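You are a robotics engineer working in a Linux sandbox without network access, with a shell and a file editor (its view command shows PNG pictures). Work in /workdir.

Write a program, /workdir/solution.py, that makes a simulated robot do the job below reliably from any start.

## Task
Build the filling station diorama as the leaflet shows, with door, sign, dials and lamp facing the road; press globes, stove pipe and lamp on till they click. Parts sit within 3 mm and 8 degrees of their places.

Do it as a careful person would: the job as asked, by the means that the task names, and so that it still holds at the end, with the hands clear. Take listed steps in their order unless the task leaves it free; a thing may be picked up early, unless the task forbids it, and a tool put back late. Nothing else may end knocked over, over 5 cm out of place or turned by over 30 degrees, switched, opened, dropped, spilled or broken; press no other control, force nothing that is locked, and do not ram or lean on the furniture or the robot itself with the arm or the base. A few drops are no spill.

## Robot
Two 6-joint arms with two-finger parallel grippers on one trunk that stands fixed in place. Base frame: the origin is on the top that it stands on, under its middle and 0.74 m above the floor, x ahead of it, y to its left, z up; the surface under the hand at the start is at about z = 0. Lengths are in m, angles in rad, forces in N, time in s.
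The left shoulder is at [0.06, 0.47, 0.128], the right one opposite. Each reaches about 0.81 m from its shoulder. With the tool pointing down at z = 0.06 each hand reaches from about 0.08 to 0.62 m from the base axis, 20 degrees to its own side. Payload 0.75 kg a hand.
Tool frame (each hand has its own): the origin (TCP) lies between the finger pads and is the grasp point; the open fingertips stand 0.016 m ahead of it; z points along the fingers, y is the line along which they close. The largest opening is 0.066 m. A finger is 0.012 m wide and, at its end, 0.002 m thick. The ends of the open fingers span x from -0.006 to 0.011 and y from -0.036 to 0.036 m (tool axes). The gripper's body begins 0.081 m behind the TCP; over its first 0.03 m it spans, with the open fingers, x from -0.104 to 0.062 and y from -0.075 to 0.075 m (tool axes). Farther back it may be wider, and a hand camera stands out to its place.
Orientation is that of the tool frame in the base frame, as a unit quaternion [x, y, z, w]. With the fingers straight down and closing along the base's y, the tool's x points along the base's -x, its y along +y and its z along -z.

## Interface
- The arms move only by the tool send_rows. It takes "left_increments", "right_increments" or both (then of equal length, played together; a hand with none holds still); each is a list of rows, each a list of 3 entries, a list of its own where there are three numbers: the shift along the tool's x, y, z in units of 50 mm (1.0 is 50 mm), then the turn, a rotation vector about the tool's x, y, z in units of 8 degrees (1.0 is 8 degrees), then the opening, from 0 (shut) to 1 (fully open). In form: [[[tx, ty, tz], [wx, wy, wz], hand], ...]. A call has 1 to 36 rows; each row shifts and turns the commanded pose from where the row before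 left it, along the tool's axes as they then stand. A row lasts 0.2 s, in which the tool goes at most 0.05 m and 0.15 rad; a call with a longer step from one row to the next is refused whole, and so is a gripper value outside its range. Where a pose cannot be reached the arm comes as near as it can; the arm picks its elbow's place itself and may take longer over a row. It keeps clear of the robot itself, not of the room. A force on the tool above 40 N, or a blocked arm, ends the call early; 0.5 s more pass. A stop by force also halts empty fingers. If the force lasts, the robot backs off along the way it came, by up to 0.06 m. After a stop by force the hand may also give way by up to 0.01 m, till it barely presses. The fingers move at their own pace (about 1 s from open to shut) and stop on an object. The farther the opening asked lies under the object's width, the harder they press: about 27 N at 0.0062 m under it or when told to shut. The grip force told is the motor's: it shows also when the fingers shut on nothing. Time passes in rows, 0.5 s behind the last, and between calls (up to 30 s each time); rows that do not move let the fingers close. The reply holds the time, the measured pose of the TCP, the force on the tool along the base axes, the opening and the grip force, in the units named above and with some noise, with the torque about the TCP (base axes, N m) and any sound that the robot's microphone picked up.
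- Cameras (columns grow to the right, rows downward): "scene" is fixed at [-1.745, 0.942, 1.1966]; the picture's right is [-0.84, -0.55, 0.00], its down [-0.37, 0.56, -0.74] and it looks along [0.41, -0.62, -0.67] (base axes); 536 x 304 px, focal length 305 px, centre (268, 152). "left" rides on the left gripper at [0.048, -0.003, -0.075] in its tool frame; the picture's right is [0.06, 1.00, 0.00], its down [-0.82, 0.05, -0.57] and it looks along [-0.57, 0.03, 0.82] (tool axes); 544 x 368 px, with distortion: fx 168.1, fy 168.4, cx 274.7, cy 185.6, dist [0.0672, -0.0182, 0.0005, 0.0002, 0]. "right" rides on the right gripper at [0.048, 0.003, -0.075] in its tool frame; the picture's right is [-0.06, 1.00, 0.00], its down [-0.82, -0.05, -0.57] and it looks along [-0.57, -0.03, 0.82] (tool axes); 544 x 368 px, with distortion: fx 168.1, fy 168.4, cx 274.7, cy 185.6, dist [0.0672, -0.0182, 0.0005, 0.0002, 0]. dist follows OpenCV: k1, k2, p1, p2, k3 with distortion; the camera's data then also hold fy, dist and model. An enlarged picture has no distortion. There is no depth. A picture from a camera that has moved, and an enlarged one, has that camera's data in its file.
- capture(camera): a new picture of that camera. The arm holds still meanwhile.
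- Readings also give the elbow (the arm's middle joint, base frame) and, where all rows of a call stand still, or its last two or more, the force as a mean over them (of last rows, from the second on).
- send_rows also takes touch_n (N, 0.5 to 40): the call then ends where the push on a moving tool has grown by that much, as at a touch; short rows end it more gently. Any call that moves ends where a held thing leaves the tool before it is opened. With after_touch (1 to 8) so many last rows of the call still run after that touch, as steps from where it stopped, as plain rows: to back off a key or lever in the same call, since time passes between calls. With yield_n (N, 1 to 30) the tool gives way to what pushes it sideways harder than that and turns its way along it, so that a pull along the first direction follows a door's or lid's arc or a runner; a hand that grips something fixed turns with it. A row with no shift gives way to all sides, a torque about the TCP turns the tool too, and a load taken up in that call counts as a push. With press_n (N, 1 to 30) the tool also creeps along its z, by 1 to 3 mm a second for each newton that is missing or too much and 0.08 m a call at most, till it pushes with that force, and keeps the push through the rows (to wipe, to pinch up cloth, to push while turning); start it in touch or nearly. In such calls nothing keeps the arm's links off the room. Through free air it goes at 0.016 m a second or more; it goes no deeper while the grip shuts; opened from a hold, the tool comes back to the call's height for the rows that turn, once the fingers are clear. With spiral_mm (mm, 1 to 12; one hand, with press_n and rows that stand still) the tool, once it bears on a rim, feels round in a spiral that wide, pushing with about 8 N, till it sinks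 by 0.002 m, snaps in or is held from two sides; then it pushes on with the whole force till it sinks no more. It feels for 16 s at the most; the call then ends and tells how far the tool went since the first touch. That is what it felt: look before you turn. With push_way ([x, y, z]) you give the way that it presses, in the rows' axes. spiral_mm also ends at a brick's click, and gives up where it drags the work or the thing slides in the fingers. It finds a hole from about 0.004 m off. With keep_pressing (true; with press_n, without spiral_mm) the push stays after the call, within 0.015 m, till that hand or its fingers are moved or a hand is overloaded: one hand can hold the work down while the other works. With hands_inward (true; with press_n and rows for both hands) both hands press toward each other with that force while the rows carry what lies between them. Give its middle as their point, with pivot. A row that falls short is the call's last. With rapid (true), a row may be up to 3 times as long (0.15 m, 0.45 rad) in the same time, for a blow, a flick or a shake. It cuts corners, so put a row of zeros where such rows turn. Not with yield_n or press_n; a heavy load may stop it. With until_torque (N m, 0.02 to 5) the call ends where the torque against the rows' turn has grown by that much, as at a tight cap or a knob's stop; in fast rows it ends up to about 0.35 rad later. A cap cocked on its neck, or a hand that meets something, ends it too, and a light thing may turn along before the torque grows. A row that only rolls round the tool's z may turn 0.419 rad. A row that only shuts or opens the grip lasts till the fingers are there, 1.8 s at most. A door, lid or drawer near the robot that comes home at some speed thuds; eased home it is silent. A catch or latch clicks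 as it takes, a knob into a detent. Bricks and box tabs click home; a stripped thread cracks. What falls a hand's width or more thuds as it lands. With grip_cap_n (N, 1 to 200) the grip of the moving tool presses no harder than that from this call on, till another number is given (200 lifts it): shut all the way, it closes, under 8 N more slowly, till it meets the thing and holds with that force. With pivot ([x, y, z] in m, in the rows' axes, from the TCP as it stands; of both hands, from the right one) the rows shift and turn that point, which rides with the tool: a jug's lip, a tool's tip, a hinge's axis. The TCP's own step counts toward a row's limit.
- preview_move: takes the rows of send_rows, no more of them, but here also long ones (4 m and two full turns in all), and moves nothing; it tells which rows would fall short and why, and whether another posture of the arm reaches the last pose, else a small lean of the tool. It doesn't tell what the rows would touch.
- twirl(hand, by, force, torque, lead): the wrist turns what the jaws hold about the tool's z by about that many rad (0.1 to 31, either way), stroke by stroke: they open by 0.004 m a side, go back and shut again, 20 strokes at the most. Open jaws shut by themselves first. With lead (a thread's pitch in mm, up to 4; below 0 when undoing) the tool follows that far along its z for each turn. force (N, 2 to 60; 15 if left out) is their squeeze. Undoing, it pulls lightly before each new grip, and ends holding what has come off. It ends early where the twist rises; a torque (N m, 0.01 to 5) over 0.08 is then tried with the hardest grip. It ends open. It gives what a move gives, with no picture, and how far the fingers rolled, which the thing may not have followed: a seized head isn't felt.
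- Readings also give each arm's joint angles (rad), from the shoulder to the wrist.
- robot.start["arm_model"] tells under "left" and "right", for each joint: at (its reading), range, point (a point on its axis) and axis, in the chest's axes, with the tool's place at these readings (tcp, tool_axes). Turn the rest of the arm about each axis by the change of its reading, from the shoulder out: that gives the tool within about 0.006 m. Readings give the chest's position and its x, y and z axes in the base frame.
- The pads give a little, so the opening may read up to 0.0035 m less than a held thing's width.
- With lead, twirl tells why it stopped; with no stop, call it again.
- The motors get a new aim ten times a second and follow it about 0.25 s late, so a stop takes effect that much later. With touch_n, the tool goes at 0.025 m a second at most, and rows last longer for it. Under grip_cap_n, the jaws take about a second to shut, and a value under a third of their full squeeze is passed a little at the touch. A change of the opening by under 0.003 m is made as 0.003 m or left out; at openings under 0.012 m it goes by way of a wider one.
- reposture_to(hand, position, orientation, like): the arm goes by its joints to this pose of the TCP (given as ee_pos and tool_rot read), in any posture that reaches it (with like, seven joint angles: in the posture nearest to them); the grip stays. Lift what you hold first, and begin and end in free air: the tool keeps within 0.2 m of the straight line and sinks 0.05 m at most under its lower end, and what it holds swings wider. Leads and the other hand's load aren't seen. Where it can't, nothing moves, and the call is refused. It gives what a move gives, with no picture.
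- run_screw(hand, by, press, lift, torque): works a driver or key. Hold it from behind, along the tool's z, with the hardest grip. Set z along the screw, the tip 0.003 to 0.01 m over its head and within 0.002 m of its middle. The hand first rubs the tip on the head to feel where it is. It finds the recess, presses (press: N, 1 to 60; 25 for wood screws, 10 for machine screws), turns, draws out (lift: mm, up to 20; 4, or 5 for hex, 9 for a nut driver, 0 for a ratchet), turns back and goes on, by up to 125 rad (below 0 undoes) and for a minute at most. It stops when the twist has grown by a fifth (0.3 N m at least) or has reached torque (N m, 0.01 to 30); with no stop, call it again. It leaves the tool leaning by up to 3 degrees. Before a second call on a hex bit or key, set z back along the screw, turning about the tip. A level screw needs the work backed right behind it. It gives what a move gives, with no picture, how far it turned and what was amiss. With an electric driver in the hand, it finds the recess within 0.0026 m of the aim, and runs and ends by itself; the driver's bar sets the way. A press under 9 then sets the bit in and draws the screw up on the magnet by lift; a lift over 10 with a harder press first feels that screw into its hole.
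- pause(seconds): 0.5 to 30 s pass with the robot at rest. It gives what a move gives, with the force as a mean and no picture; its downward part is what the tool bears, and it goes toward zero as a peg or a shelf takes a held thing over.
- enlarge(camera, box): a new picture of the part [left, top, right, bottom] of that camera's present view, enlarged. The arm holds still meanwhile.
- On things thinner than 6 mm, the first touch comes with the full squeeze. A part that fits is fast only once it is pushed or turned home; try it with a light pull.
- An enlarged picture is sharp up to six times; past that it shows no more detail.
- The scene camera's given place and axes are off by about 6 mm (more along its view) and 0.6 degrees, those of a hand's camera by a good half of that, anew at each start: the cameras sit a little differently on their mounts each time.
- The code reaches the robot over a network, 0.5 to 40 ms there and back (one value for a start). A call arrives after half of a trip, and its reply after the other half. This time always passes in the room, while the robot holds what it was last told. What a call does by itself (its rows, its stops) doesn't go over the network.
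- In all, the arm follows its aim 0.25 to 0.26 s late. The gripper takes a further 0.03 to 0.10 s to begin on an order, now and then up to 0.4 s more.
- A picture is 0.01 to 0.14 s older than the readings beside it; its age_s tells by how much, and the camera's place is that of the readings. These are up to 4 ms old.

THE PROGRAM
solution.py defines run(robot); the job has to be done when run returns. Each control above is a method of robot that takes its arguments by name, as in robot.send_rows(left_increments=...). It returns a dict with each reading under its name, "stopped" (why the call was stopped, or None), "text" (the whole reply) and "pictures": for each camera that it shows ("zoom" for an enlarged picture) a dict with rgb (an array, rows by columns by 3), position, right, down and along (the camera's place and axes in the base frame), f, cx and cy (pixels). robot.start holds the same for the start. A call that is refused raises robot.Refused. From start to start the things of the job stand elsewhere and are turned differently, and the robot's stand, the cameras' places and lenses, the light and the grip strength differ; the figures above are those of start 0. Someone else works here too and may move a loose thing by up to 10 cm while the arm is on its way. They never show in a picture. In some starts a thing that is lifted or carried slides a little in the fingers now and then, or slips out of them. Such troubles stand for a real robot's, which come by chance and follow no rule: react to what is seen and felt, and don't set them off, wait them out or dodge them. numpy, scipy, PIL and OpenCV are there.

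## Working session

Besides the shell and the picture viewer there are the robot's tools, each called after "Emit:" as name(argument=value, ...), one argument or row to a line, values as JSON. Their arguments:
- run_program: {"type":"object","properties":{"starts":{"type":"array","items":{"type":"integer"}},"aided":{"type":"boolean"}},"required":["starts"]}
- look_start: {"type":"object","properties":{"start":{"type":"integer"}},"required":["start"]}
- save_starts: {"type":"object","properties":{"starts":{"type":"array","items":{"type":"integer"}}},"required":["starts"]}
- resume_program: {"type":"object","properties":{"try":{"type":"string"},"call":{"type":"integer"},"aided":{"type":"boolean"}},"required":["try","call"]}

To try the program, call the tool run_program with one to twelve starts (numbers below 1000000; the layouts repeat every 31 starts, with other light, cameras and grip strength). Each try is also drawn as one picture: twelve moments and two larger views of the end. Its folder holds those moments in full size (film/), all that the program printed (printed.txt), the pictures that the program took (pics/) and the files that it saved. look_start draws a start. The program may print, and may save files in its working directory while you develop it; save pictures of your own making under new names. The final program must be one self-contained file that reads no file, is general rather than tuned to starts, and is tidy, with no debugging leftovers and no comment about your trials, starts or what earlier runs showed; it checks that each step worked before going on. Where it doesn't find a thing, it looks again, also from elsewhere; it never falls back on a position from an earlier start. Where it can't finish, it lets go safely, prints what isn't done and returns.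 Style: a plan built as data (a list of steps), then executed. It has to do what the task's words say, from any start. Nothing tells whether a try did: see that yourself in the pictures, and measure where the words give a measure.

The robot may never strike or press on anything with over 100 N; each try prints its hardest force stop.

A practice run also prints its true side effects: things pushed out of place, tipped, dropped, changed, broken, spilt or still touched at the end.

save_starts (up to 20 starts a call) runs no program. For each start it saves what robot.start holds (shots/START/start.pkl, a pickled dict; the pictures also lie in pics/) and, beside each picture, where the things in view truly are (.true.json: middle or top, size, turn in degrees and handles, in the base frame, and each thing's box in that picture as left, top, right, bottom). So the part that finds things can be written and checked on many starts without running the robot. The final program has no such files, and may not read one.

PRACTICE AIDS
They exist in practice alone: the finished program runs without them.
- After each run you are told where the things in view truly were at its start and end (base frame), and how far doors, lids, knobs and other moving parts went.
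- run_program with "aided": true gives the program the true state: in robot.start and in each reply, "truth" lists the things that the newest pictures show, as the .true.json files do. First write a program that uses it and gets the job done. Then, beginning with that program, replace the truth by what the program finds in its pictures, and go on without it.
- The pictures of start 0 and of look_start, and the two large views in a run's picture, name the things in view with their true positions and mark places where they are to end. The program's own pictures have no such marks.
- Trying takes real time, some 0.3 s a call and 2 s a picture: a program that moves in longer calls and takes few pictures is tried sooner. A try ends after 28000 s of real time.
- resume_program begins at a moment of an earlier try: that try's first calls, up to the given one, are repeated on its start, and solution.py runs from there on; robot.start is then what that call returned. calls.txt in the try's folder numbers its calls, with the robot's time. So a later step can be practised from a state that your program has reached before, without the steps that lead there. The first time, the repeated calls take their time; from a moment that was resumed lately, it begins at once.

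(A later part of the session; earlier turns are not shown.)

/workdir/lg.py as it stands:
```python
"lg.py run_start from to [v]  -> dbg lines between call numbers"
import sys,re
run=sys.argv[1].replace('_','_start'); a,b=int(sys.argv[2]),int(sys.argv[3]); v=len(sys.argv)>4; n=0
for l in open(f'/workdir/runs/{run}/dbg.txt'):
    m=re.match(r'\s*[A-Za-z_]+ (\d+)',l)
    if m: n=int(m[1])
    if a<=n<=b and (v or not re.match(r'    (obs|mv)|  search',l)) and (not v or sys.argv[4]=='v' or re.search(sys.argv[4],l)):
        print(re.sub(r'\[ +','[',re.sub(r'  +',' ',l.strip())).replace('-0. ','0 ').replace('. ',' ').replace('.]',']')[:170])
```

Emit:
run_program(
  starts=[126,34,129,130,131,132,133,134,135,136],
)

```text
start 126: the program ran to its end; ended at 1208 s after 772 calls; force stops 0; side effects: none; picture: runs/036_start126/film.png
truly, at the start (base frame, m): shop counter middle [0.177, 0.4, 0.01], turned 7.0 degrees; brick back wall middle [0.427, 0.311, 0.047], turned -90.0 degrees; brick side wall middle [0.355, 0.336, 0.047], turned -90.0 degrees; brick side wall middle [0.283, 0.336, 0.047], turned -90.0 degrees; shop front middle [0.295, 0.216, 0.047], turned 0.0 degrees; flat roof middle [0.407, -0.259, 0.02], turned -88.0 degrees; garage sign middle [0.427, 0.201, 0.024], turned -90.0 degrees; pump island middle [0.286, -0.255, 0.019], turned 64.0 degrees; red petrol pump middle [0.2, -0.073, 0.04], turned -21.0 degrees; oil drum middle [0.22, -0.336, 0.025], turned -54.0 degrees; picket fence middle [0.197, 0.196, 0.029], turned -90.0 degrees; stove pipe middle [0.289, -0.374, 0.017], turned 165.0 degrees; pump globe middle [0.289, 0.162, 0.018], turned -11.0 degrees; street lamp middle [0.343, -0.398, 0.013], turned -85.0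 degrees; diorama base middle [0.325, -0.009, 0.059], turned -90.0 degrees; blue project board middle [0.315, -0.009, 0.01], turned -90.0 degrees
truly, at the end (base frame, m): brick side wall middle [0.366, 0.005, 0.063], turned 180.0 degrees; brick side wall middle [0.366, 0.105, 0.063], turned 0.0 degrees; shop front middle [0.335, 0.055, 0.063], turned -90.0 degrees; flat roof middle [0.366, 0.055, 0.112], turned -90.0 degrees; garage sign middle [0.335, 0.055, 0.125], turned -91.0 degrees; pump island middle [0.278, -0.064, 0.035], turned 90.0 degrees; red petrol pump middle [0.279, -0.041, 0.067], turned -90.0 degrees; yellow petrol pump middle [0.278, -0.087, 0.067], turned -91.0 degrees; oil drum middle [0.37, -0.042, 0.041], turned 144.0 degrees; picket fence middle [0.4, -0.09, 0.045], turned -90.0 degrees; stove pipe middle [0.386, 0.015, 0.129], turned -169.0 degrees; pump globe middle [0.279, -0.041, 0.104], turned 119.0 degrees; pump globe middle [0.278, -0.087, 0.104], turned 111.0 degrees; street lamp middle [0.335, -0.127, 0.078], turned -90.0 degrees
missing []

start 34: the program ran to its end; ended at 1069 s after 669 calls; force stops 0; side effects: none; picture: runs/036_start34/film.png
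truly, at the start (base frame, m): shop counter middle [0.225, 0.351, 0.024], turned -94.0 degrees; brick back wall middle [0.427, 0.311, 0.047], turned -90.0 degrees; brick side wall middle [0.355, 0.336, 0.047], turned -90.0 degrees; brick side wall middle [0.283, 0.336, 0.047], turned -90.0 degrees; shop front middle [0.295, 0.216, 0.047], turned 0.0 degrees; flat roof middle [0.407, -0.259, 0.02], turned -88.0 degrees; garage sign middle [0.427, 0.201, 0.024], turned -90.0 degrees; pump island middle [0.31, -0.254, 0.019], turned 86.0 degrees; yellow petrol pump middle [0.202, -0.063, 0.04], turned 83.0 degrees; oil drum middle [0.199, -0.39, 0.025], turned -80.0 degrees; picket fence middle [0.197, 0.196, 0.029], turned -90.0 degrees; stove pipe middle [0.453, -0.42, 0.008], turned -65.0 degrees; pump globe middle [0.27, 0.167, 0.018], turned 106.0 degrees; pump globe middle [0.195, 0.084, 0.018], turned -96.0 degrees; street lamp middle [0.326, -0.403, 0.013], turned -85.0 degrees; diorama base middle [0.325, -0.009, 0.059], turned -90.0 degrees
truly, at the end (base frame, m): shop counter middle [0.369, 0.056, 0.04], turned -90.0 degrees; brick side wall middle [0.366, 0.006, 0.063], turned -180.0 degrees; brick side wall middle [0.366, 0.106, 0.063], turned 0.0 degrees; shop front middle [0.335, 0.056, 0.063], turned -90.0 degrees; flat roof middle [0.366, 0.056, 0.112], turned -90.0 degrees; garage sign middle [0.335, 0.057, 0.125], turned -91.0 degrees; pump island middle [0.279, -0.064, 0.035], turned -90.0 degrees; red petrol pump middle [0.279, -0.041, 0.067], turned -90.0 degrees; yellow petrol pump middle [0.279, -0.087, 0.067], turned -90.0 degrees; oil drum middle [0.371, -0.041, 0.041], turned 172.0 degrees; picket fence middle [0.401, -0.089, 0.045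], turned -90.0 degrees; stove pipe middle [0.386, 0.016, 0.129], turned -37.0 degrees; pump globe middle [0.279, -0.041, 0.104], turned 58.0 degrees; pump globe middle [0.279, -0.087, 0.104], turned 83.0 degrees; street lamp middle [0.337, -0.127, 0.078], turned -90.0 degrees
missing []

start 129: the program ran to its end; ended at 1309 s after 868 calls; force stops 0; side effects: none; picture: runs/036_start129/film.png
truly, at the start (base frame, m): shop counter middle [0.319, 0.256, 0.024], turned 100.0 degrees; brick back wall middle [0.427, 0.211, 0.047], turned -90.0 degrees; brick side wall middle [0.355, 0.236, 0.047], turned -90.0 degrees; brick side wall middle [0.283, 0.236, 0.047], turned -90.0 degrees; shop front middle [0.295, 0.116, 0.047], turned 0.0 degrees; flat roof middle [0.407, -0.359, 0.02], turned -88.0 degrees; garage sign middle [0.427, 0.101, 0.024], turned -90.0 degrees; pump island middle [0.291, -0.316, 0.019], turned 126.0 degrees; red petrol pump middle [0.192, -0.155, 0.04], turned -116.0 degrees; yellow petrol pump middle [0.212, -0.36, 0.04], turned 30.0 degrees; oil drum middle [0.239, -0.489, 0.025], turned 36.0 degrees; picket fence middle [0.197, 0.096, 0.029], turned -90.0 degrees; stove pipe middle [0.33, -0.47, 0.017], turned 37.0 degrees; pump globe middle [0.174, -0.088, 0.018], turned 85.0 degrees; pump globe middle [0.173, -0.301, 0.018], turned 145.0 degrees; street lamp middle [0.463, -0.454, 0.013], turned 49.0 degrees
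truly, at the end (base frame, m): brick side wall middle [0.366, -0.093, 0.063], turned 0.0 degrees; shop front middle [0.334, -0.042, 0.063], turned -90.0 degrees; flat roof middle [0.366, -0.042, 0.112], turned -90.0 degrees; garage sign middle [0.335, -0.042, 0.125], turned -90.0 degrees; pump island middle [0.279, -0.163, 0.035], turned 90.0 degrees; red petrol pump middle [0.279, -0.14, 0.067], turned -90.0 degrees; yellow petrol pump middle [0.28, -0.186, 0.067], turned -89.0 degrees; oil drum middle [0.371, -0.139, 0.041], turned -39.0 degrees; picket fence middle [0.402, -0.188, 0.045], turned -89.0 degrees; stove pipe middle [0.386, -0.082, 0.129], turned -154.0 degrees; pump globe middle [0.28, -0.186, 0.104], turned 89.0 degrees; pump globe middle [0.279, -0.14, 0.104], turned 79.0 degrees; street lamp middle [0.337, -0.226, 0.078], turned -89.0 degrees; diorama base middle [0.325, -0.108, 0.059], turned -90.0 degrees; blue project board middle [0.315, -0.109, 0.01], turned -90.0 degrees
missing []

start 130: the program ran to its end; ended at 1232 s after 762 calls; force stops 0; side effects: none; picture: runs/036_start130/film.png
truly, at the start (base frame, m): shop counter middle [0.45, 0.315, 0.024], turned 90.0 degrees; brick back wall middle [0.477, 0.311, 0.047], turned -90.0 degrees; brick side wall middle [0.405, 0.336, 0.047], turned -90.0 degrees; brick side wall middle [0.333, 0.336, 0.047], turned -90.0 degrees; shop front middle [0.345, 0.216, 0.047], turned 0.0 degrees; flat roof middle [0.457, -0.259, 0.02], turned -88.0 degrees; garage sign middle [0.477, 0.201, 0.024], turned -90.0 degrees; pump island middle [0.322, -0.284, 0.019], turned -169.0 degrees; red petrol pump middle [0.217, -0.143, 0.04], turned 27.0 degrees; yellow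 petrol pump middle [0.17, -0.267, 0.011], turned 153.0 degrees; oil drum middle [0.432, -0.359, 0.025], turned -77.0 degrees; picket fence middle [0.247, 0.196, 0.029], turned -90.0 degrees; stove pipe middle [0.55, -0.316, 0.008], turned 49.0 degrees; pump globe middle [0.304, 0.187, 0.018], turned -72.0 degrees; street lamp middle [0.323, -0.413, 0.009], turned -96.0 degrees; diorama base middle [0.375, -0.009, 0.059], turned -90.0 degrees
truly, at the end (base frame, m): brick side wall middle [0.416, 0.106, 0.063], turned -180.0 degrees; brick side wall middle [0.416, 0.006, 0.063], turned -180.0 degrees; shop front middle [0.385, 0.056, 0.063], turned -90.0 degrees; flat roof middle [0.416, 0.057, 0.112], turned -90.0 degrees; garage sign middle [0.384, 0.057, 0.125], turned -90.0 degrees; pump island middle [0.329, -0.064, 0.035], turned -90.0 degrees; red petrol pump middle [0.33, -0.041, 0.067], turned -90.0 degrees; yellow petrol pump middle [0.329, -0.087, 0.067], turned -90.0 degrees; oil drum middle [0.421, -0.041, 0.041], turned 121.0 degrees; picket fence middle [0.451, -0.089, 0.045], turned -90.0 degrees; stove pipe middle [0.436, 0.017, 0.129], turned -162.0 degrees; pump globe middle [0.329, -0.087, 0.104], turned -123.0 degrees; pump globe middle [0.33, -0.041, 0.104], turned 97.0 degrees; street lamp middle [0.387, -0.127, 0.078], turned -90.0 degrees
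missing []

start 131: the program ran to its end; ended at 1025 s after 691 calls; force stops 0; side effects: none; picture: runs/036_start131/film.png
truly, at the start (base frame, m): shop counter middle [0.185, 0.345, 0.01], turned 129.0 degrees; brick back wall middle [0.477, 0.311, 0.047], turned -90.0 degrees; brick side wall middle [0.405, 0.336, 0.047], turned -90.0 degrees; brick side wall middle [0.333, 0.336, 0.047], turned -90.0 degrees; shop front middle [0.345, 0.216, 0.047], turned 0.0 degrees; flat roof middle [0.457, -0.259, 0.02], turned -88.0 degrees; garage sign middle [0.477, 0.201, 0.024], turned -90.0 degrees; pump island middle [0.357, -0.282, 0.019], turned -87.0 degrees; red petrol pump middle [0.301, -0.187, 0.04], turned -138.0 degrees; yellow petrol pump middle [0.235, -0.289, 0.04], turned 10.0 degrees; oil drum middle [0.284, -0.333, 0.025], turned -117.0 degrees; picket fence middle [0.247, 0.196, 0.029], turned -90.0 degrees; pump globe middle [0.241, -0.087, 0.018], turned 35.0 degrees; pump globe middle [0.179, 0.229, 0.009], turned 171.0 degrees; street lamp middle [0.345, -0.386, 0.017], turned -89.0 degrees; diorama base middle [0.375, -0.009, 0.059], turned -90.0 degrees
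truly, at the end (base frame, m): shop counter middle [0.419, 0.056, 0.04], turned -90.0 degrees; brick side wall middle [0.416, 0.006, 0.063], turned 180.0 degrees; brick side wall middle [0.416, 0.106, 0.063], turned -179.0 degrees; shop front middle [0.385, 0.057, 0.063], turned -90.0 degrees; flat roof middle [0.416, 0.056, 0.112], turned -90.0 degrees; garage sign middle [0.385, 0.056, 0.125], turned -90.0 degrees; pump island middle [0.329, -0.064, 0.035], turned 90.0 degrees; red petrol pump middle [0.33, -0.041, 0.067], turned -90.0 degrees; yellow petrol pump middle [0.33, -0.087, 0.067], turned -90.0 degrees; oil drum middle [0.421, -0.041, 0.041], turned 68.0 degrees; picket fence middle [0.451, -0.089, 0.045], turned -90.0 degrees; stove pipe middle [0.436, 0.016, 0.129], turned -178.0 degrees; pump globe middle [0.33, -0.041, 0.104], turned 110.0 degrees; pump globe middle [0.33, -0.087, 0.104], turned 103.0 degrees; street lamp middle [0.387, -0.127, 0.078], turned -89.0 degrees
missing []

start 132: the program ran to its end; ended at 1341 s after 872 calls; force stops 0; side effects: none; picture: runs/036_start132/film.png
truly, at the start (base frame, m): shop counter middle [0.444, 0.324, 0.024], turned 81.0 degrees; brick back wall middle [0.477, 0.311, 0.047], turned -90.0 degrees; brick side wall middle [0.405, 0.336, 0.047], turned -90.0 degrees; brick side wall middle [0.333, 0.336, 0.047], turned -90.0 degrees; shop front middle [0.345, 0.216, 0.047], turned 0.0 degrees; flat roof middle [0.457, -0.259, 0.02], turned -88.0 degrees; garage sign middle [0.477, 0.201, 0.024], turned -90.0 degrees; pump island middle [0.36, -0.254, 0.019], turned 86.0 degrees; red petrol pump middle [0.241, -0.064, 0.04], turned 44.0 degrees; yellow petrol pump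 middle [0.239, -0.027, 0.04], turned 10.0 degrees; oil drum middle [0.236, -0.32, 0.025], turned 145.0 degrees; picket fence middle [0.247, 0.196, 0.029], turned -90.0 degrees; stove pipe middle [0.269, -0.424, 0.008], turned -75.0 degrees; pump globe middle [0.198, 0.214, 0.013], turned -118.0 degrees; pump globe middle [0.193, -0.091, 0.009], turned -18.0 degrees; street lamp middle [0.471, -0.386, 0.013], turned -75.0 degrees
truly, at the end (base frame, m): brick side wall middle [0.416, 0.106, 0.063], turned 179.0 degrees; brick side wall middle [0.416, 0.006, 0.063], turned -180.0 degrees; shop front middle [0.386, 0.056, 0.063], turned -90.0 degrees; flat roof middle [0.417, 0.056, 0.112], turned -90.0 degrees; garage sign middle [0.386, 0.056, 0.125], turned -90.0 degrees; pump island middle [0.329, -0.064, 0.035], turned -90.0 degrees; red petrol pump middle [0.329, -0.041, 0.067], turned -90.0 degrees; yellow petrol pump middle [0.329, -0.087, 0.067], turned -90.0 degrees; oil drum middle [0.421, -0.04, 0.041], turned -28.0 degrees; picket fence middle [0.451, -0.088, 0.045], turned -90.0 degrees; stove pipe middle [0.437, 0.016, 0.129], turned -19.0 degrees; pump globe middle [0.329, -0.041, 0.104], turned -81.0 degrees; pump globe middle [0.329, -0.087, 0.104], turned -6.0 degrees; street lamp middle [0.387, -0.127, 0.078], turned -87.0 degrees
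missing []

start 133: the program ran to its end; ended at 1002 s after 656 calls; force stops 0; side effects: none; picture: runs/036_start133/film.png
truly, at the start (base frame, m): shop counter middle [0.177, 0.346, 0.024], turned -4.0 degrees; brick back wall middle [0.427, 0.311, 0.047], turned -90.0 degrees; brick side wall middle [0.355, 0.336, 0.047], turned -90.0 degrees; brick side wall middle [0.283, 0.336, 0.047], turned -90.0 degrees; shop front middle [0.295, 0.216, 0.047], turned 0.0 degrees; flat roof middle [0.407, -0.259, 0.02], turned -88.0 degrees; garage sign middle [0.427, 0.201, 0.024], turned -90.0 degrees; pump island middle [0.31, -0.254, 0.019], turned 86.0 degrees; yellow petrol pump middle [0.201, -0.163, 0.04], turned 74.0 degrees; oil drum middle [0.256, -0.389, 0.025], turned 89.0 degrees; picket fence middle [0.197, 0.196, 0.029], turned -90.0 degrees; stove pipe middle [0.44, -0.386, 0.017], turned -134.0 degrees; pump globe middle [0.231, 0.187, 0.018], turned -29.0 degrees; street lamp middle [0.37, -0.403, 0.013], turned -31.0 degrees; diorama base middle [0.325, -0.009, 0.059], turned -90.0 degrees; blue project board middle [0.315, -0.009, 0.01], turned -90.0 degrees
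truly, at the end (base frame, m): brick side wall middle [0.366, 0.006, 0.063], turned 180.0 degrees; brick side wall middle [0.366, 0.106, 0.063], turned 0.0 degrees; shop front middle [0.335, 0.056, 0.063], turned -90.0 degrees; flat roof middle [0.367, 0.056, 0.112], turned -90.0 degrees; garage sign middle [0.336, 0.056, 0.125], turned -90.0 degrees; pump island middle [0.279, -0.064, 0.035], turned 90.0 degrees; red petrol pump middle [0.279, -0.041, 0.067], turned -90.0 degrees; yellow petrol pump middle [0.279, -0.087, 0.067], turned -90.0 degrees; oil drum middle [0.371, -0.041, 0.041], turned 10.0 degrees; picket fence middle [0.401, -0.089, 0.045], turned -90.0 degrees; stove pipe middle [0.386, 0.016, 0.129], turned 105.0 degrees; pump globe middle [0.279, -0.087, 0.104], turned 73.0 degrees; pump globe middle [0.279, -0.041, 0.104], turned 105.0 degrees; street lamp middle [0.336, -0.127, 0.078], turned -92.0 degrees
missing []

start 134: the program ran to its end; ended at 1070 s after 692 calls; force stops 0; side effects: none; picture: runs/036_start134/film.png
truly, at the start (base frame, m): shop counter middle [0.201, 0.233, 0.021], turned -43.0 degrees; brick back wall middle [0.477, 0.261, 0.047], turned -90.0 degrees; brick side wall middle [0.405, 0.286, 0.047], turned -90.0 degrees; brick side wall middle [0.333, 0.286, 0.047], turned -90.0 degrees; shop front middle [0.345, 0.166, 0.047], turned 0.0 degrees; flat roof middle [0.457, -0.309, 0.02], turned -88.0 degrees; garage sign middle [0.477, 0.151, 0.024], turned -90.0 degrees; pump island middle [0.247, -0.272, 0.019], turned -91.0 degrees; red petrol pump middle [0.231, -0.19, 0.04], turned -36.0 degrees; yellow petrol pump middle [0.296, -0.262, 0.04], turned 154.0 degrees; oil drum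 middle [0.282, -0.475, 0.011], turned 0.0 degrees; picket fence middle [0.247, 0.146, 0.029], turned -90.0 degrees; stove pipe middle [0.25, -0.399, 0.017], turned -88.0 degrees; pump globe middle [0.28, 0.21, 0.018], turned 95.0 degrees; pump globe middle [0.38, -0.306, 0.018], turned 1.0 degrees; street lamp middle [0.327, -0.403, 0.017], turned -99.0 degrees
truly, at the end (base frame, m): shop counter middle [0.419, 0.006, 0.04], turned 90.0 degrees; brick back wall middle [0.447, 0.006, 0.063], turned 90.0 degrees; brick side wall middle [0.416, 0.057, 0.063], turned 180.0 degrees; brick side wall middle [0.416, -0.044, 0.063], turned 0.0 degrees; shop front middle [0.385, 0.006, 0.063], turned -90.0 degrees; flat roof middle [0.416, 0.007, 0.112], turned -90.0 degrees; garage sign middle [0.384, 0.007, 0.125], turned -90.0 degrees; pump island middle [0.329, -0.113, 0.035], turned -90.0 degrees; red petrol pump middle [0.329, -0.09, 0.067], turned -90.0 degrees; yellow petrol pump middle [0.328, -0.136, 0.067], turned -90.0 degrees; oil drum middle [0.421, -0.091, 0.041], turned -165.0 degrees; picket fence middle [0.451, -0.139, 0.045], turned -90.0 degrees; stove pipe middle [0.436, -0.033, 0.129], turned 174.0 degrees; pump globe middle [0.329, -0.09, 0.104], turned 59.0 degrees; pump globe middle [0.328, -0.136, 0.104], turned -122.0 degrees; street lamp middle [0.386, -0.177, 0.078], turned -89.0 degrees
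missing []

start 135: the program ran to its end; ended at 1132 s after 736 calls; force stops 0; side effects: none; picture: runs/036_start135/film.png
truly, at the start (base frame, m): shop counter middle [0.298, 0.358, 0.01], turned -43.0 degrees; brick back wall middle [0.477, 0.261, 0.047], turned -90.0 degrees; brick side wall middle [0.405, 0.286, 0.047], turned -90.0 degrees; brick side wall middle [0.333, 0.286, 0.047], turned -90.0 degrees; shop front middle [0.345, 0.166, 0.047], turned 0.0 degrees; flat roof middle [0.457, -0.309, 0.02], turned -88.0 degrees; garage sign middle [0.477, 0.151, 0.024], turned -90.0 degrees; pump island middle [0.338, -0.274, 0.019], turned -15.0 degrees; red petrol pump middle [0.232, -0.287, 0.04], turned -124.0 degrees; yellow petrol pump middle [0.234, -0.18, 0.04], turned 2.0 degrees; oil drum middle [0.236, -0.426, 0.025], turned 17.0 degrees; picket fence middle [0.247, 0.146, 0.029], turned -90.0 degrees; stove pipe middle [0.375, -0.458, 0.013], turned -9.0 degrees; pump globe middle [0.191, 0.22, 0.009], turned 132.0 degrees; pump globe middle [0.225, -0.082, 0.018], turned -180.0 degrees; street lamp middle [0.38, -0.364, 0.017], turned 172.0 degrees
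truly, at the end (base frame, m): shop counter middle [0.419, 0.007, 0.04], turned -90.0 degrees; brick side wall middle [0.416, -0.044, 0.063], turned 0.0 degrees; brick side wall middle [0.416, 0.056, 0.063], turned -180.0 degrees; shop front middle [0.385, 0.006, 0.063], turned -90.0 degrees; flat roof middle [0.416, 0.007, 0.112], turned -90.0 degrees; garage sign middle [0.385, 0.007, 0.125], turned -90.0 degrees; pump island middle [0.329, -0.114, 0.035], turned 90.0 degrees; red petrol pump middle [0.329, -0.091, 0.067], turned -90.0 degrees; yellow petrol pump middle [0.329, -0.137, 0.067], turned -89.0 degrees; oil drum middle [0.421, -0.091, 0.041], turned -107.0 degrees; picket fence middle [0.451, -0.139, 0.045], turned -90.0 degrees; stove pipe middle [0.437, -0.033, 0.129], turned -178.0 degrees; pump globe middle [0.329, -0.137, 0.104], turned 112.0 degrees; pump globe middle [0.329, -0.091, 0.104], turned -140.0 degrees; street lamp middle [0.387, -0.177, 0.078], turned -89.0 degrees; diorama base middle [0.375, -0.059, 0.059], turned -90.0 degrees
missing []

start 136: the program ran to its end; ended at 1112 s after 734 calls; force stops 0; side effects: none; picture: runs/036_start136/film.png
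truly, at the start (base frame, m): shop counter middle [0.19, 0.335, 0.01], turned 123.0 degrees; brick back wall middle [0.477, 0.311, 0.047], turned -90.0 degrees; brick side wall middle [0.405, 0.336, 0.047], turned -90.0 degrees; brick side wall middle [0.333, 0.336, 0.047], turned -90.0 degrees; shop front middle [0.345, 0.216, 0.047], turned 0.0 degrees; flat roof middle [0.457, -0.259, 0.02], turned -88.0 degrees; garage sign middle [0.477, 0.201, 0.024], turned -90.0 degrees; pump island middle [0.36, -0.254, 0.019], turned 86.0 degrees; red petrol pump middle [0.246, -0.126, 0.04], turned 33.0 degrees; yellow petrol pump middle [0.179, -0.087, 0.009], turned 99.0 degrees; oil drum middle [0.335, -0.369, 0.025], turned 12.0 degrees; picket fence middle [0.247, 0.196, 0.029], turned -90.0 degrees; stove pipe middle [0.467, -0.351, 0.017], turned 84.0 degrees; pump globe middle [0.193, 0.105, 0.009], turned 77.0 degrees; pump globe middle [0.278, -0.241, 0.018], turned 36.0 degrees; street lamp middle [0.234, -0.362, 0.017], turned -81.0 degrees
truly, at the end (base frame, m): brick side wall middle [0.417, 0.106, 0.063], turned 180.0 degrees; brick side wall middle [0.417, 0.006, 0.063], turned 180.0 degrees; shop front middle [0.385, 0.056, 0.063], turned -90.0 degrees; flat roof middle [0.416, 0.056, 0.112], turned -90.0 degrees; garage sign middle [0.385, 0.056, 0.125], turned -90.0 degrees; pump island middle [0.329, -0.063, 0.035], turned -90.0 degrees; red petrol pump middle [0.329, -0.041, 0.067], turned -90.0 degrees; yellow petrol pump middle [0.329, -0.086, 0.067], turned -90.0 degrees; oil drum middle [0.421, -0.041, 0.041], turned -51.0 degrees; picket fence middle [0.451, -0.089, 0.045], turned -90.0 degrees; stove pipe middle [0.436, 0.016, 0.129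], turned -176.0 degrees; pump globe middle [0.329, -0.086, 0.104], turned 123.0 degrees; pump globe middle [0.329, -0.041, 0.104], turned -135.0 degrees; street lamp middle [0.387, -0.127, 0.078], turned -91.0 degrees
missing []
```

```bash
cd /workdir && cat sm.sh && bash sm.sh 036 2>&1 | cut -c1-220 | head -120
```

```text
for d in runs/$1_start*; do echo "== $d"; grep -E '^(STEP|Setback|FAILED|The |Trace|[A-Za-z]*Error|   STOP|END)' $d/dbg.txt | sed -E 's/Setback: the //; s/cpu [0-9]* //; s/^   STOPPED ([0-9]+).*: the (.{0,42}).*/STOP\1 \2/; s/ t[0-9]+ / /' | grep -v 'arm was stopped' | cut -c1-60 | tr '\n' '|' | sed 's/|STEP/\n/g' | grep '|'; echo; done
== runs/036_start126
 440 fence|right hand is held up.
 523 pump island|pump island is not where it was thought to be.
 630 lamp|right arm cannot reach there.
 706 yellow pump's globe|END 772 {'send_rows': [546, 833.1000201702118], 'capture': [|

== runs/036_start129
 439 sign|sign was confused with the fence.
 824 yellow pump's globe|END 868 {'send_rows': [571, 897.0486226081848], 'capture': [|

== runs/036_start130
 721 yellow pump's globe|END 762 {'send_rows': [523, 835.3735802173615], 'capture': [|

== runs/036_start131
 650 yellow pump's globe|END 691 {'send_rows': [484, 728.891282081604], 'capture': [2|

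== runs/036_start132
 736 yellow pump's globe|yellow pump's globe is not where it was thought to be.|END 872 {'send_rows': [565, 897.4719262123108], 'capture': [|

== runs/036_start133
 612 yellow pump's globe|END 656 {'send_rows': [457, 703.0676021575928], 'capture': [|

== runs/036_start134
 649 yellow pump's globe|END 692 {'send_rows': [486, 743.2559449672699], 'capture': [|

== runs/036_start135
 174 right side wall|left arm cannot reach there.|left arm has no room where it is to go.
 696 yellow pump's globe|END 736 {'send_rows': [498, 774.9850997924805], 'capture': [|

== runs/036_start136
 289 roof|right hand is held up.
 690 yellow pump's globe|END 734 {'send_rows': [496, 765.8872992992401], 'capture': [|

== runs/036_start34
 233 roof|STOP249 held thing left the tool; the commanded po|right arm did not get there: stopped in row 6 (right hand): 
 627 yellow pump's globe|END 669 {'send_rows': [461, 747.2610783576965], 'capture': [|
```

```bash
cd /workdir && cat src/70_handle.py src/80_job.py src/90_plan.py
```

```text
# ---------------------------------------------------------------- taking a part and putting it down

def apart(kind, pose, other):
    """How far any point of a part moves between two poses, at the best way round."""
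    points = skin(kind.model)[0]
    return np.linalg.norm(apply(pose @ kind.ways_round, points) - apply(other, points), axis=2).max(1).min()


def untwisted(kind, pose, like):
    """A round part's turn about its own axis doesn't show: takes that to be as in another pose."""
    slip = inv(like) @ pose
    return pose @ turn(Z, (kind.turns == 0) * np.arctan2(slip[0, 1] - slip[1, 0], slip[0, 0] + slip[1, 1]))


def reversed_in(room, part, view):
    """Looks at a part's telling sides. Tells whether it turns out to be the other way round than believed."""
    return part.weigh(by_sides(part.kind, part.pose, view, room.bodies([part, part.rack])))


def confirm(room, part, views):
    """Weighs how a part is believed to lie against other ways, in close views. Tells whether the belief stands."""
    if part.parent is part.host:
        if not room.regain(views[-1], part, LOOSE_DOUBT).support:
            lose(part, "is not where it was put")
        return True
    kind, known, ground = setting(room, part)
    clues = [Clues(view, known) for view in views]
    rivals = [part.pose] + [f.pose for f in search(kind, clues[-1:], known, ground, area_round(part.middle, 0.025), 1)]
    finds = [[examine(kind, pose, c, known, ground) for c in clues] for pose in rivals]
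    merits = np.array([np.mean([f.merit for f in row]) for row in finds]) + 0.06 * (np.arange(len(rivals)) == 0)
    best = finds[merits.argmax()][-1]
    for twin in twins(room, part):
        as_twin = [examine(twin.kind.in_rack, best.pose, c, known, ground) for c in clues]
        if np.mean([f.merit for f in as_twin]) > merits.max():
            lay(room, twin, as_twin[-1].pose)
            twin.merit = as_twin[-1].merit
            lose(part, f"was confused with the {twin.name}")
    if merits.max() < 0.46 or best.shape < 0.5:
        part.refuted.append(part.middle)
        lose(part, "is not where it was thought to be")
    pose = min(best.pose @ part.kind.look_alikes, key=lambda pose: norm(pose - part.pose))
    stands = apart(part.kind, pose, part.pose) < 10 * MM
    lay(room, part, untwisted(part.kind, pose, part.pose))
    part.merit, part.odds = merits.max(), part.odds * stands
    room.observe(views[-1], part)
    return not reversed_in(room, part, views[-1]) and stands


def clear_grips(room, part):
    """The tool's pose for the chosen grasp, as little higher as the fingers need; none if they find no room."""
    tools = np.array([shift(z=up * MM) @ part.grip for up in (0, 0.5, 1, 1.5, 2)])
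    points = apply(tools, hull(grasps_of(part.kind).openings[part.move.number] - 2 * MM))
    spare = np.minimum((room.relief([part]).room(points) - HULL_NEEDS / 2).min(1), MM)
    return list(tools[spare >= max(spare.max(), 0)][:1])


def approach(room, part):
    """Chooses a grasp, and looks at the part from beside the way in and from that way itself."""
    views = []

    def stands_from(pose):
        room.travel(arm, pose)
        views.append(room.look(arm, corners(part.model, part.pose, 0.022)))
        return confirm(room, part, views) and clear_grips(room, part)

    for _ in range(4):
        part.move = plan_move(room, part)
        arm = part.move.arm
        room.make_way(arm)
        arm.asked = grasps_of(part.kind).openings[part.move.number]
        beside = [shift(z=up) @ part.grip @ shift(x, y, -0.06)
                  for up, x, y in product((0.01, 0.04, 0.08), (0, -0.04, -0.08), (0.045, -0.045))]
        stands = all(map(stands_from, room.vantage(arm, beside, part, LOOSE_DOUBT)))
        if stands and stands_from(part.grip @ shift(z=-0.05)):
            return
    raise Setback(f"it is not clear how the {part.name} lies")


def grasp(room, part):
    """Goes in from before a part and shuts the fingers on it."""
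    move, grasps = part.move, grasps_of(part.kind)
    arm = move.arm
    arm.glide(part.grip @ shift(z=-0.022))
    if not room.observe(room.snap(arm, corners(part.model, part.pose, 0.012)), part, least=0.2).support:
        raise Setback(f"the {part.name} does not show before the fingers")
    tool = (clear_grips(room, part) + [shift(z=2 * MM) @ part.grip])[0]
    arm.close_in(tool @ shift(z=-0.018), 1.2 * MM)
    arm.glide(tool, 0.008)
    arm.close_in(tool, MM, tries=2)
    if norm((arm.pose - tool)[:3, 3]) > 4.5 * MM:
        raise Setback(f"the fingers do not get round the {part.name}")
    move.origin = part.pose @ move.skew
    arm.grip(0.0)
    if not -4.5 * MM < arm.opening - grasps.widths[move.number] < 2.5 * MM:
        raise Setback(f"the fingers did not close on the {part.name} as they should")
    contact = grasps.contacts[move.number]
    off = gap(inv(arm.pose) @ move.origin, inv(move.grasp), contact) * [1, 0, 1, part.kind.ball, 1, part.kind.ball]
    part.put(arm, arm.pose @ nudge(off, contact) @ inv(move.grasp), np.zeros((6, 6)))
    part.loosen(in_hand_doubt(part))
    arm.held = part


def pick(room, part):
    approach(room, part)
    arm, rise = part.move.arm, part.rise
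    grasp(room, part)
    arm.glide(shift(z=rise) @ arm.pose, 0.008)
    check_hold(room, part, room.snap(arm, corners(part.model, part.pose, 0.012)))


def roll_doubt(pose, point):
    """The covariance of a small roll about a pose's z axis, for a step about one of its points."""
    roll = carry(pose[:3, :3] @ point) @ np.r_[0, 0, 0, 5 * DEG * pose[:3, 2]]
    return np.outer(roll, roll)


def in_hand_doubt(part, shifts=0.6 * MM, swivel=2.0):
    """How far a part may have moved between the pads."""
    lever = carry(apply(part.local, part.centre) - grasps_of(part.kind).contacts[part.move.number])
    turns = [2 * swivel] * 3 if part.kind.ball else [1.5, swivel, 0.7]
    roll = bool(part.kind.head) * roll_doubt(part.local, part.centre)
    return lever @ spread([shifts, 0.3 * MM, shifts], turns) @ lever.T + roll


def holds(arm):
    """Whether the fingers still stand apart on what they took."""
    width = grasps_of(arm.held.kind).widths[arm.held.move.number]
    return arm.opening > max(width / 2 - 2 * MM, 0.5 * MM)


def find_roll(room, part, view):
    """Seeks a part's head all round its stem, in case it has rolled far from where it is believed to be."""
    head, angles, others = part.kind.head, np.arange(0, 360, 15) * DEG, room.bodies([part])
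    if not head:
        return
    fits = [fit([view], [Body(head, pose)], others, apply(pose, head.middle),
                spread(0.7 * MM, 0.5) + roll_doubt(pose, head.middle), spacing=5.0)
            for pose in (part.pose @ turn(Z, angle) for angle in angles)]
    scores = np.array([f.count * (f.support - 0.25) for f in fits])
    best = scores.argmax()
    if scores[best] > max(scores[0], 0) + 3.5 and fits[best].shape > CLEAR_SHAPE:
        part.local = part.local @ turn(Z, angles[best] + rotvec(fits[best].move) @ part.pose[:3, 2])
        part.loosen(roll_doubt(part.local, part.centre))
        room.observe(view, part)


def check_hold(room, part, view):
    """Makes sure that a part is still in the fingers, and sees how it sits there. Tells whether it showed."""
    move = part.move
    if not holds(move.arm):
        raise Setback(f"the {part.name} has left the fingers")
    shown = room.regain(view, part, in_hand_doubt(part, 4 * MM, 10.0)).support > 0
    part.local = untwisted(part.kind, part.local, inv(move.grasp))
    if shown and reversed_in(room, part, view):
        move.goal = move.origin = move.origin @ part.kind.reverse
        move.grasp, move.final = inv(part.kind.reverse) @ move.grasp, False
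        raise Setback(f"the {part.name} is held the wrong way round")
    find_roll(room, part, view)
    return shown


def release(part, host, pose):
    """Lets a part go, which is then to rest at a pose, and draws the fingers away from it."""
    arm = part.move.arm
    arm.relax()
    arm.grip(grasps_of(part.kind).openings[part.move.number])
    arm.held = None
    part.put(host, pose, spread(0.7 * MM, 1.5))
    if arm.opening < arm.asked - 4 * MM:
        arm.glide(shift(z=0.012) @ arm.pose, 0.005)
    arm.glide(arm.pose @ shift(z=-0.04), 0.012)


def landing(room, part):
    """The tool's pose for setting a part down. It makes up for a slide in the fingers as far as there is room."""
    move, points = part.move, skin(part.model)[0]
    exact = move.goal @ inv(part.local)
    if part.kind.racked:
        return exact
    tools = line(exact, move.goal @ move.grasp, [0, 0.3, 0.6, 1])
    tools[:, 2, 3] += apply(move.goal, points)[:, 2].min() - apply(tools @ part.local, points)[..., 2].min(1)
    tools = np.concatenate([shift(z=up * MM) @ tools for up in (0, 2, 4, 7, 11, 16)])
    spare = (room.relief().room(apply(tools, hull(move.arm.opening + 2 * JAW_MARGIN))) - 0.7 * HULL_NEEDS).min(1)
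    return next(iter(tools[(spare >= 0) & (move.arm.reaches(tools) > -0.06)]), tools[-1])


def set_down(room, part):
    """Puts a part on the table, or back in its rack."""
    arm, rng = part.move.arm, np.random.default_rng(0)
    room.travel(arm, shift(z=0.025) @ landing(room, part))
    room.look(arm)
    with suppress(Setback):
        check_hold(room, part, room.snap(arm, corners(part.model, part.pose, 0.012)))
    tool = landing(room, part)
    for attempt in range(6):
        aim = shift(*rng.normal(size=2) * attempt * 0.2 * MM) @ tool
        arm.close_in(shift(z=4 * MM + 0.01 * part.kind.racked) @ aim, 0.7 * MM)
        arm.follow(arm.straight(shift(z=-1.5 * MM) @ aim, 0.002))
        if not part.kind.racked or arm.pose[2, 3] < tool[2, 3] + 5 * MM:
            break
    release(part, room.board, part.pose)
    lay(room, part, settle(part.model, part.pose, Relief([room.board, room.base])))


# ---------------------------------------------------------------- carrying out a step

def lift_free(room, part):
    """Lifts a held part straight up till there is room all round it."""
    arm, lifts = part.move.arm, np.arange(0.015, 0.11, 0.005)
    spare = room.relief().room(apply(part.pose, skin(part.model)[0]) + lifts[:, None, None] * Z).min(1)
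    arm.glide(shift(z=lifts[np.argmax(spare >= 7 * MM)]) @ arm.pose, 0.01)


def recover(room, part):
    """Brings hand and part to a state from which the step can go on."""
    move = part.move
    if move is None:
        return
    arm = move.arm
    move.failures += 1
    if arm.held and holds(arm):
        if move.failures > 1:
            move.goal, move.final = move.origin, False
            shun(room, part)
        lift_free(room, part)
        return
    if arm.held:
        part.put(room.board, part.pose, np.zeros((6, 6)))
        arm.held, part.found, part.rack = None, False, None
    else:
        shun(room, part)
    part.move = None
    arm.grip(max(arm.asked, grasps_of(part.kind).openings[move.number]))
    arm.glide(arm.pose @ shift(z=-0.03), 0.012)


def install(room, part):
    """Brings one part to its seat, by way of other places and grasps if need be."""
    setbacks = 0
    while not part.placed and setbacks < 7:
        try:
            if not isinstance(part.parent, Arm):
                if not part.found and not look_for(room, part):
                    print(f"The {part.name} is nowhere to be seen.")
                    return
                pick(room, part)
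            (insert if part.move.final else set_down)(room, part)
            setbacks += 0.5
        except Setback as setback:
            print(f"Setback: {setback}.")
            setbacks += 1
            with suppress(Setback):
                recover(room, part)


def stand_clear(room):
    """Puts back what a hand still holds, and takes both hands away."""
    for arm in room.arms.values():
        if arm.held:
            arm.held.move.goal = arm.held.move.origin
            with suppress(Setback):
                set_down(room, arm.held)
    for arm in room.arms.values():
        with suppress(Setback):
            room.park(arm)


# ---------------------------------------------------------------- the job, in the leaflet's order

PLAN = [
    Step("counter", "counter", "base", (-65.05, 44.1, 16.1), 8),
    Step("left side wall", "side", "base", (-115.2, 41.3, 16.1), 75, turn=90),
    Step("right side wall", "side", "base", (-15.0, 41.3, 16.1), 75, turn=90),
    Step("back wall", "back", "base", (-65.1, 72.35, 16.1), 75),
    Step("shop front", "front", "base", (-65.1, 10.3, 16.1), 75),
    Step("roof", "roof", "base", (-65.1, 41.3, 92.1), 7),
    Step("stove pipe", "pipe", "roof", (40.0, 20.05, 9.1), 8, clicks=True),
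    Step("sign", "sign", "roof", (0, -30.85, 9.1), 7.7),
    Step("oil drum", "drum", "base", (31.95, 46.2, 16.1), 8),
    Step("fence", "fence", "base", (80.1, 75.4, 16.1), 9),
    Step("pump island", "island", "base", (55.05, -45.9, 16.1), 8),
    Step("red pump", "red pump", "pump island", (-23, 0, 10.8), 9),
    Step("yellow pump", "yellow pump", "pump island", (23, 0, 10.8), 9),
    Step("lamp", "lamp", "base", (118.0, 21.75, 16.1), 9, clicks=True),
    Step("red pump's globe", "globe", "red pump", (0, 0, 53.8), 7, clicks=True),
    Step("yellow pump's globe", "globe", "yellow pump", (0, 0, 53.8), 7, clicks=True),
]


def run(robot):
    room = Room(robot)
    for step in PLAN:
        room.parts.append(Part(room, step))
    try:
        take_stock(room, set_out(room))
        for part in room.parts:
            install(room, part)
            if not part.placed:
                break
    except Setback as setback:
        print(f"Setback: {setback}.")
    finally:
        stand_clear(room)
        missing = [part.name for part in room.parts if not part.placed]
        print(f"Not done: {', '.join(missing)}." if missing else "The filling station is built.")
```

```bash
cd /workdir && python lg.py 036_34 233 275 | cut -c1-220 | head -70; cat runs/036_start34/printed.txt | head
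```

```text
regain 233 t356 shop front sup 0.40 sh 0.92 n 216 moved [0.2 -0.3 0 0.2 -0.3 0 ]
weigh shop front 1.20 -> 6.33
check 233 t356 None offset [0.1 0.3 0 0.2 0.2 0 ] sd
STEP 233 t356 cpu 58 roof
plan 233 t356 roof right 6.4 tilt 25 az 87 cam up > tilt 24 az 87 cam up final [-2 11 18] w26 d12
grip 236 t368 66.0 -> 66.1 F 0.1 moved [0.1 -0.5 0.3 0 -0.1 0.1]
confirm 238 t376 roof 0.66/0.82/0.93 0.66/0.82/0.92 moved [-0.8 0.5 1.3 -0.2 1 0 ]
confirm 240 t378 roof 0.66/0.82/0.93 0.73/0.91/0.95 0.66/0.82/0.93 0.73/0.91/0.95 moved [-0.3 0.1 -0.1 0.1 -0.2 0.1]
grip 248 t385 0.0 -> 24.8 F 27.9 moved [-0.8 -0.3 0.7 0.1 -0.2 0.3]
STOPPED 249 send_rows stopped in row 6 (right hand): the held thing left the tool; the commanded pose is now the measured one
Setback: the right arm did not get there: stopped in row 6 (right hand): the held thing left the tool; the commanded pose is now the measured one.
grip 250 t388 35.1 -> 35.0 F 0.1 moved [0 -0.1 -0.1 0 0 -0.1]
seek 259 t399 roof 1.02 [404 -265 20]
plan 259 t399 roof right 6.4 tilt 25 az 86 cam up > tilt 24 az 87 cam up final [-2 11 18] w26 d12
confirm 261 t408 roof 0.68/0.81/0.93 0.68/0.81/0.93 moved [-0.3 0.3 1.2 -0.2 1.4 0.1]
confirm 263 t410 roof 0.68/0.81/0.93 0.71/0.90/0.95 0.68/0.81/0.93 0.71/0.90/0.95 moved [-0.6 -0.2 -0.7 0 -0.2 0.2]
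grip 271 t417 0.0 -> 24.8 F 28.2 moved [0.1 0.3 -0.4 -0.1 0.1 0.1]
regain 273 t419 roof sup 0.72 sh 0.95 n 216 moved [-0.2 -0.2 0.2 0.1 0 0 ]
missing []
```

```bash
cd /workdir && cat src/75_insert.py src/58_parts.py
```

```text
# ---------------------------------------------------------------- putting a part in its place

BASE_CREEP = spread([0.3 * MM, 0.3 * MM, 0], [0, 0, 0.1])
SEATING_DOUBT = spread([2 * MM, 2 * MM, 4 * MM], 4.0)
LONG_SLIDE = 0.02


class Insertion:
    """A held part on its way down onto its seat."""

    def __init__(self, room, part):
        self.room, self.part, self.arm = room, part, part.move.arm
        self.depth, self.slide = part.step.depth * MM, grasps_of(part.kind).slides[part.move.number]
        self.way_round = min(part.kind.ways_round, key=lambda way: norm(part.seat @ way - part.move.goal))
        self.clicks = room.clicks

    def tool(self, height, aside=np.zeros(3)):
        """The tool's pose with the part at a height over its seat, and off it by (x, y, turn)."""
        return (self.part.seat @ shift(aside[0], aside[1], height) @ turn(Z, aside[2]) @ self.way_round
                @ inv(self.part.local))

    @property
    def offset(self):
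        """The part's step from its seat, in the seat's axes."""
        step = gap(inv(self.part.seat) @ self.part.pose, self.way_round, np.zeros(3))
        return step * [1, 1, 1, 1, 1, self.part.kind.turns > 0]

    def watch(self, arm):
        """Measures the held part against its seat with one hand's camera. Tells whether both showed."""
        part, room = self.part, self.room
        place = part.seat @ shift(z=self.depth / 2)
        view = room.look(arm, np.concatenate([corners(part.model, part.pose, 0.01), corners(part.model, place, 0.015)]))
        seat_shows = view.oriented if part.host is room.base else room.observe(view, part.host).support > 0
        return check_hold(room, part, view) and seat_shows

    def watch_with_both(self):
        if not sum(self.watch(arm) for arm in (self.room.other(self.arm), self.arm)):
            raise Setback(f"the {self.part.name} does not show over its place")

    def still_fits(self):
        """Whether the hand can bring the part home as that now sits in the fingers."""
        part, tool = self.part, self.tool(self.slide)
        if apart(part.kind, part.local, inv(part.move.grasp)) < 4 * MM:
            return True
        fingers_room = self.room.relief().room(apply(tool, hull(self.arm.opening + 2 * JAW_MARGIN)))
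        return self.arm.reaches(tool) > -0.08 and fingers_room.min() >= 0

    def line_up(self):
        arm, room, part = self.arm, self.room, self.part
        room.travel(arm, self.tool(self.depth + 0.025))
        part.loosen(in_hand_doubt(part, MM))
        room.look(arm)
        self.watch(arm)
        room.stand_by(room.other(arm), part, 4 * room.belief.relative(part, part.host, part.middle)[1])
        self.watch(room.other(arm))
        if not self.still_fits():
            part.move.failures += 1
            raise Setback(f"the {part.name} has slid too far in the fingers")
        if norm(self.offset[3:]) > 14 * DEG:
            raise Setback(f"the {part.name} has turned in the fingers")
        arm.glide(self.tool(self.depth + 6 * MM), 0.008)
        part.loosen(in_hand_doubt(part) / 8)
        self.watch_with_both()

    def peck(self, aside):
        """Lowers the part a little way. Tells whether it went in; one that has far to go is looked at first."""
        arm = self.arm
        arm.close_in(self.tool(self.depth + 2.5 * MM, aside), 0.6 * MM, self.part.pose[:3, 3], 4)
        if norm(self.offset[:2] - aside[:2]) > 4 * MM:
            return False
        arm.follow(arm.straight(self.tool(self.depth - 4.5 * MM, aside), 0.003))
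        if self.depth > LONG_SLIDE and self.offset[2] < self.depth - 2 * MM:
            self.look_again()
        offset, most_tilt = self.offset, (6.5 if self.part.step.clicks else 2.5) * DEG
        return offset[2] < self.depth - 2 * MM and norm(offset[:2]) < 2.4 * MM and norm(offset[3:5]) < most_tilt

    def slide_home(self):
        """Lowers the part the rest of the way, while it runs freely. Tells whether it got there."""
        arm, bottom = self.arm, self.slide - (1.5 if self.part.step.clicks else 3) * MM
        for stretch in (0.012, 0.025, 0.05, 0.05, 0.05):
            before = self.offset
            arm.follow(arm.straight(self.tool(max(before[2] - stretch, bottom), before[[0, 1, 5]]), 0.008))
            after = self.offset
            if after[2] < self.slide + 0.8 * MM or after[2] > before[2] - 0.5 * MM or norm(after[:2]) > 3.5 * MM:
                break
        enough = self.slide + (3 if self.part.step.clicks else 2) * MM
        if self.offset[2] > enough:
            self.look_again()
        return self.offset[2] < enough

    def faces_right(self):
        """Whether a part that may roll between the pads still faces the right way."""
        if not self.part.kind.head:
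            return True
        self.look_again()
        return abs(self.offset[5]) < 3 * DEG

    def look_again(self):
        self.arm.relax()
        self.part.loosen(in_hand_doubt(self.part, MM))
        self.room.base.loosen(BASE_CREEP)
        self.watch_with_both()
        if norm(self.offset[3:]) > 14 * DEG:
            raise Setback(f"the {self.part.name} has caught on its seat")

    def enter(self):
        rng = np.random.default_rng(self.room.belief.cov.size + self.part.move.failures)
        for attempt in range(12):
            aside = rng.normal(size=3) * min(attempt, 6) * [0.12 * MM, 0.12 * MM, 0.08 * DEG]
            if self.peck(aside) and self.slide_home() and self.faces_right():
                return
            if attempt % 4 == 3:
                self.arm.glide(self.tool(self.depth + 4 * MM))
                self.look_again()
        raise Setback(f"the {self.part.name} does not go in")

    def press(self):
        """Presses harder and harder till the part clicks."""
        posture, start = self.arm.q, self.part.pose[:3, 3]
        for force in range(6, 25, 3):
            if self.room.clicks > self.clicks or norm(self.part.pose[:3, 3] - start) > 5 * MM:
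                break
            self.arm.bear(-force * self.part.seat[:3, 2], start, posture)
        if self.room.clicks == self.clicks:
            self.arm.bear(np.zeros(3), start, posture)
            raise Setback(f"the {self.part.name} did not click")

    def check(self):
        """Looks whether the part that was let go sits in its place."""
        room, part, self.way_round = self.room, self.part, np.eye(4)
        part.put(part.host, part.seat, spread([0.5 * MM, 0.5 * MM, 0.4 * MM], [0.7, 0.7, 2.0]))
        room.base.loosen(BASE_CREEP)
        for arm in room.other(self.arm), self.arm:
            view = room.look(arm, corners(part.model, part.pose, 0.02))
            found = room.observe(view, part) if part.step.clicks else room.regain(view, part, SEATING_DOUBT)
            find_roll(room, part, view)
            if found.shape > CLEAR_SHAPE:
                reversed_in(room, part, view)
                break
        if not found.support and not part.step.clicks:
            lose(part, "does not show in its place")
        if norm(self.offset[:3]) > 2.5 * MM or norm(self.offset[3:]) > 7 * DEG:
            raise Setback(f"the {part.name} does not sit right")


def insert(room, part):
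    job = Insertion(room, part)
    job.line_up()
    job.enter()
    if part.step.clicks:
        job.press()
    release(part, part.host, part.seat)
    job.check()
    part.placed = True


# ---------------------------------------------------------------- steps and their parts

@dataclass(frozen=True)
class Step:
    """One part's place on its host: position (mm), turn (degrees), and how far it slides down onto it (mm)."""
    name: str
    kind: str
    host: str
    at: tuple
    depth: float
    turn: float = 0.0
    clicks: bool = False


def lose(part, reason):
    part.found, part.rack = False, None
    raise Setback(f"the {part.name} {reason}")


class Part(Thing):
    def __init__(self, room, step):
        self.step, self.name, self.kind = step, step.name, KINDS[step.kind]
        super().__init__(room.belief, self.kind.model)
        self.host = next((p for p in room.parts if p.name == step.host), room.base)
        self.found, self.placed, self.rack, self.move = False, False, None, None
        self.merit, self.odds, self.mishaps, self.refuted = 0.0, 0.0, 0.0, []

    def weigh(self, evidence):
        """Adds to the odds against the part's being reversed. Tells whether the belief had to be reversed."""
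        wrong, self.odds = self.odds + evidence < 0, abs(self.odds + evidence)
        if wrong:
            self.local = self.local @ self.kind.reverse
        return wrong

    @property
    def rise(self):
        """How far the part has to be lifted to be free."""
        return max(self.step.depth * MM * (self.parent is self.host) + 0.012, 0.025)

    @property
    def grip(self):
        """The tool's pose for the grasp that was chosen."""
        return self.pose @ self.move.skew @ self.move.grasp

    @property
    def seat(self):
        return self.host.pose @ shift(*np.array(self.step.at) * MM) @ turn(Z, self.step.turn * DEG)
```

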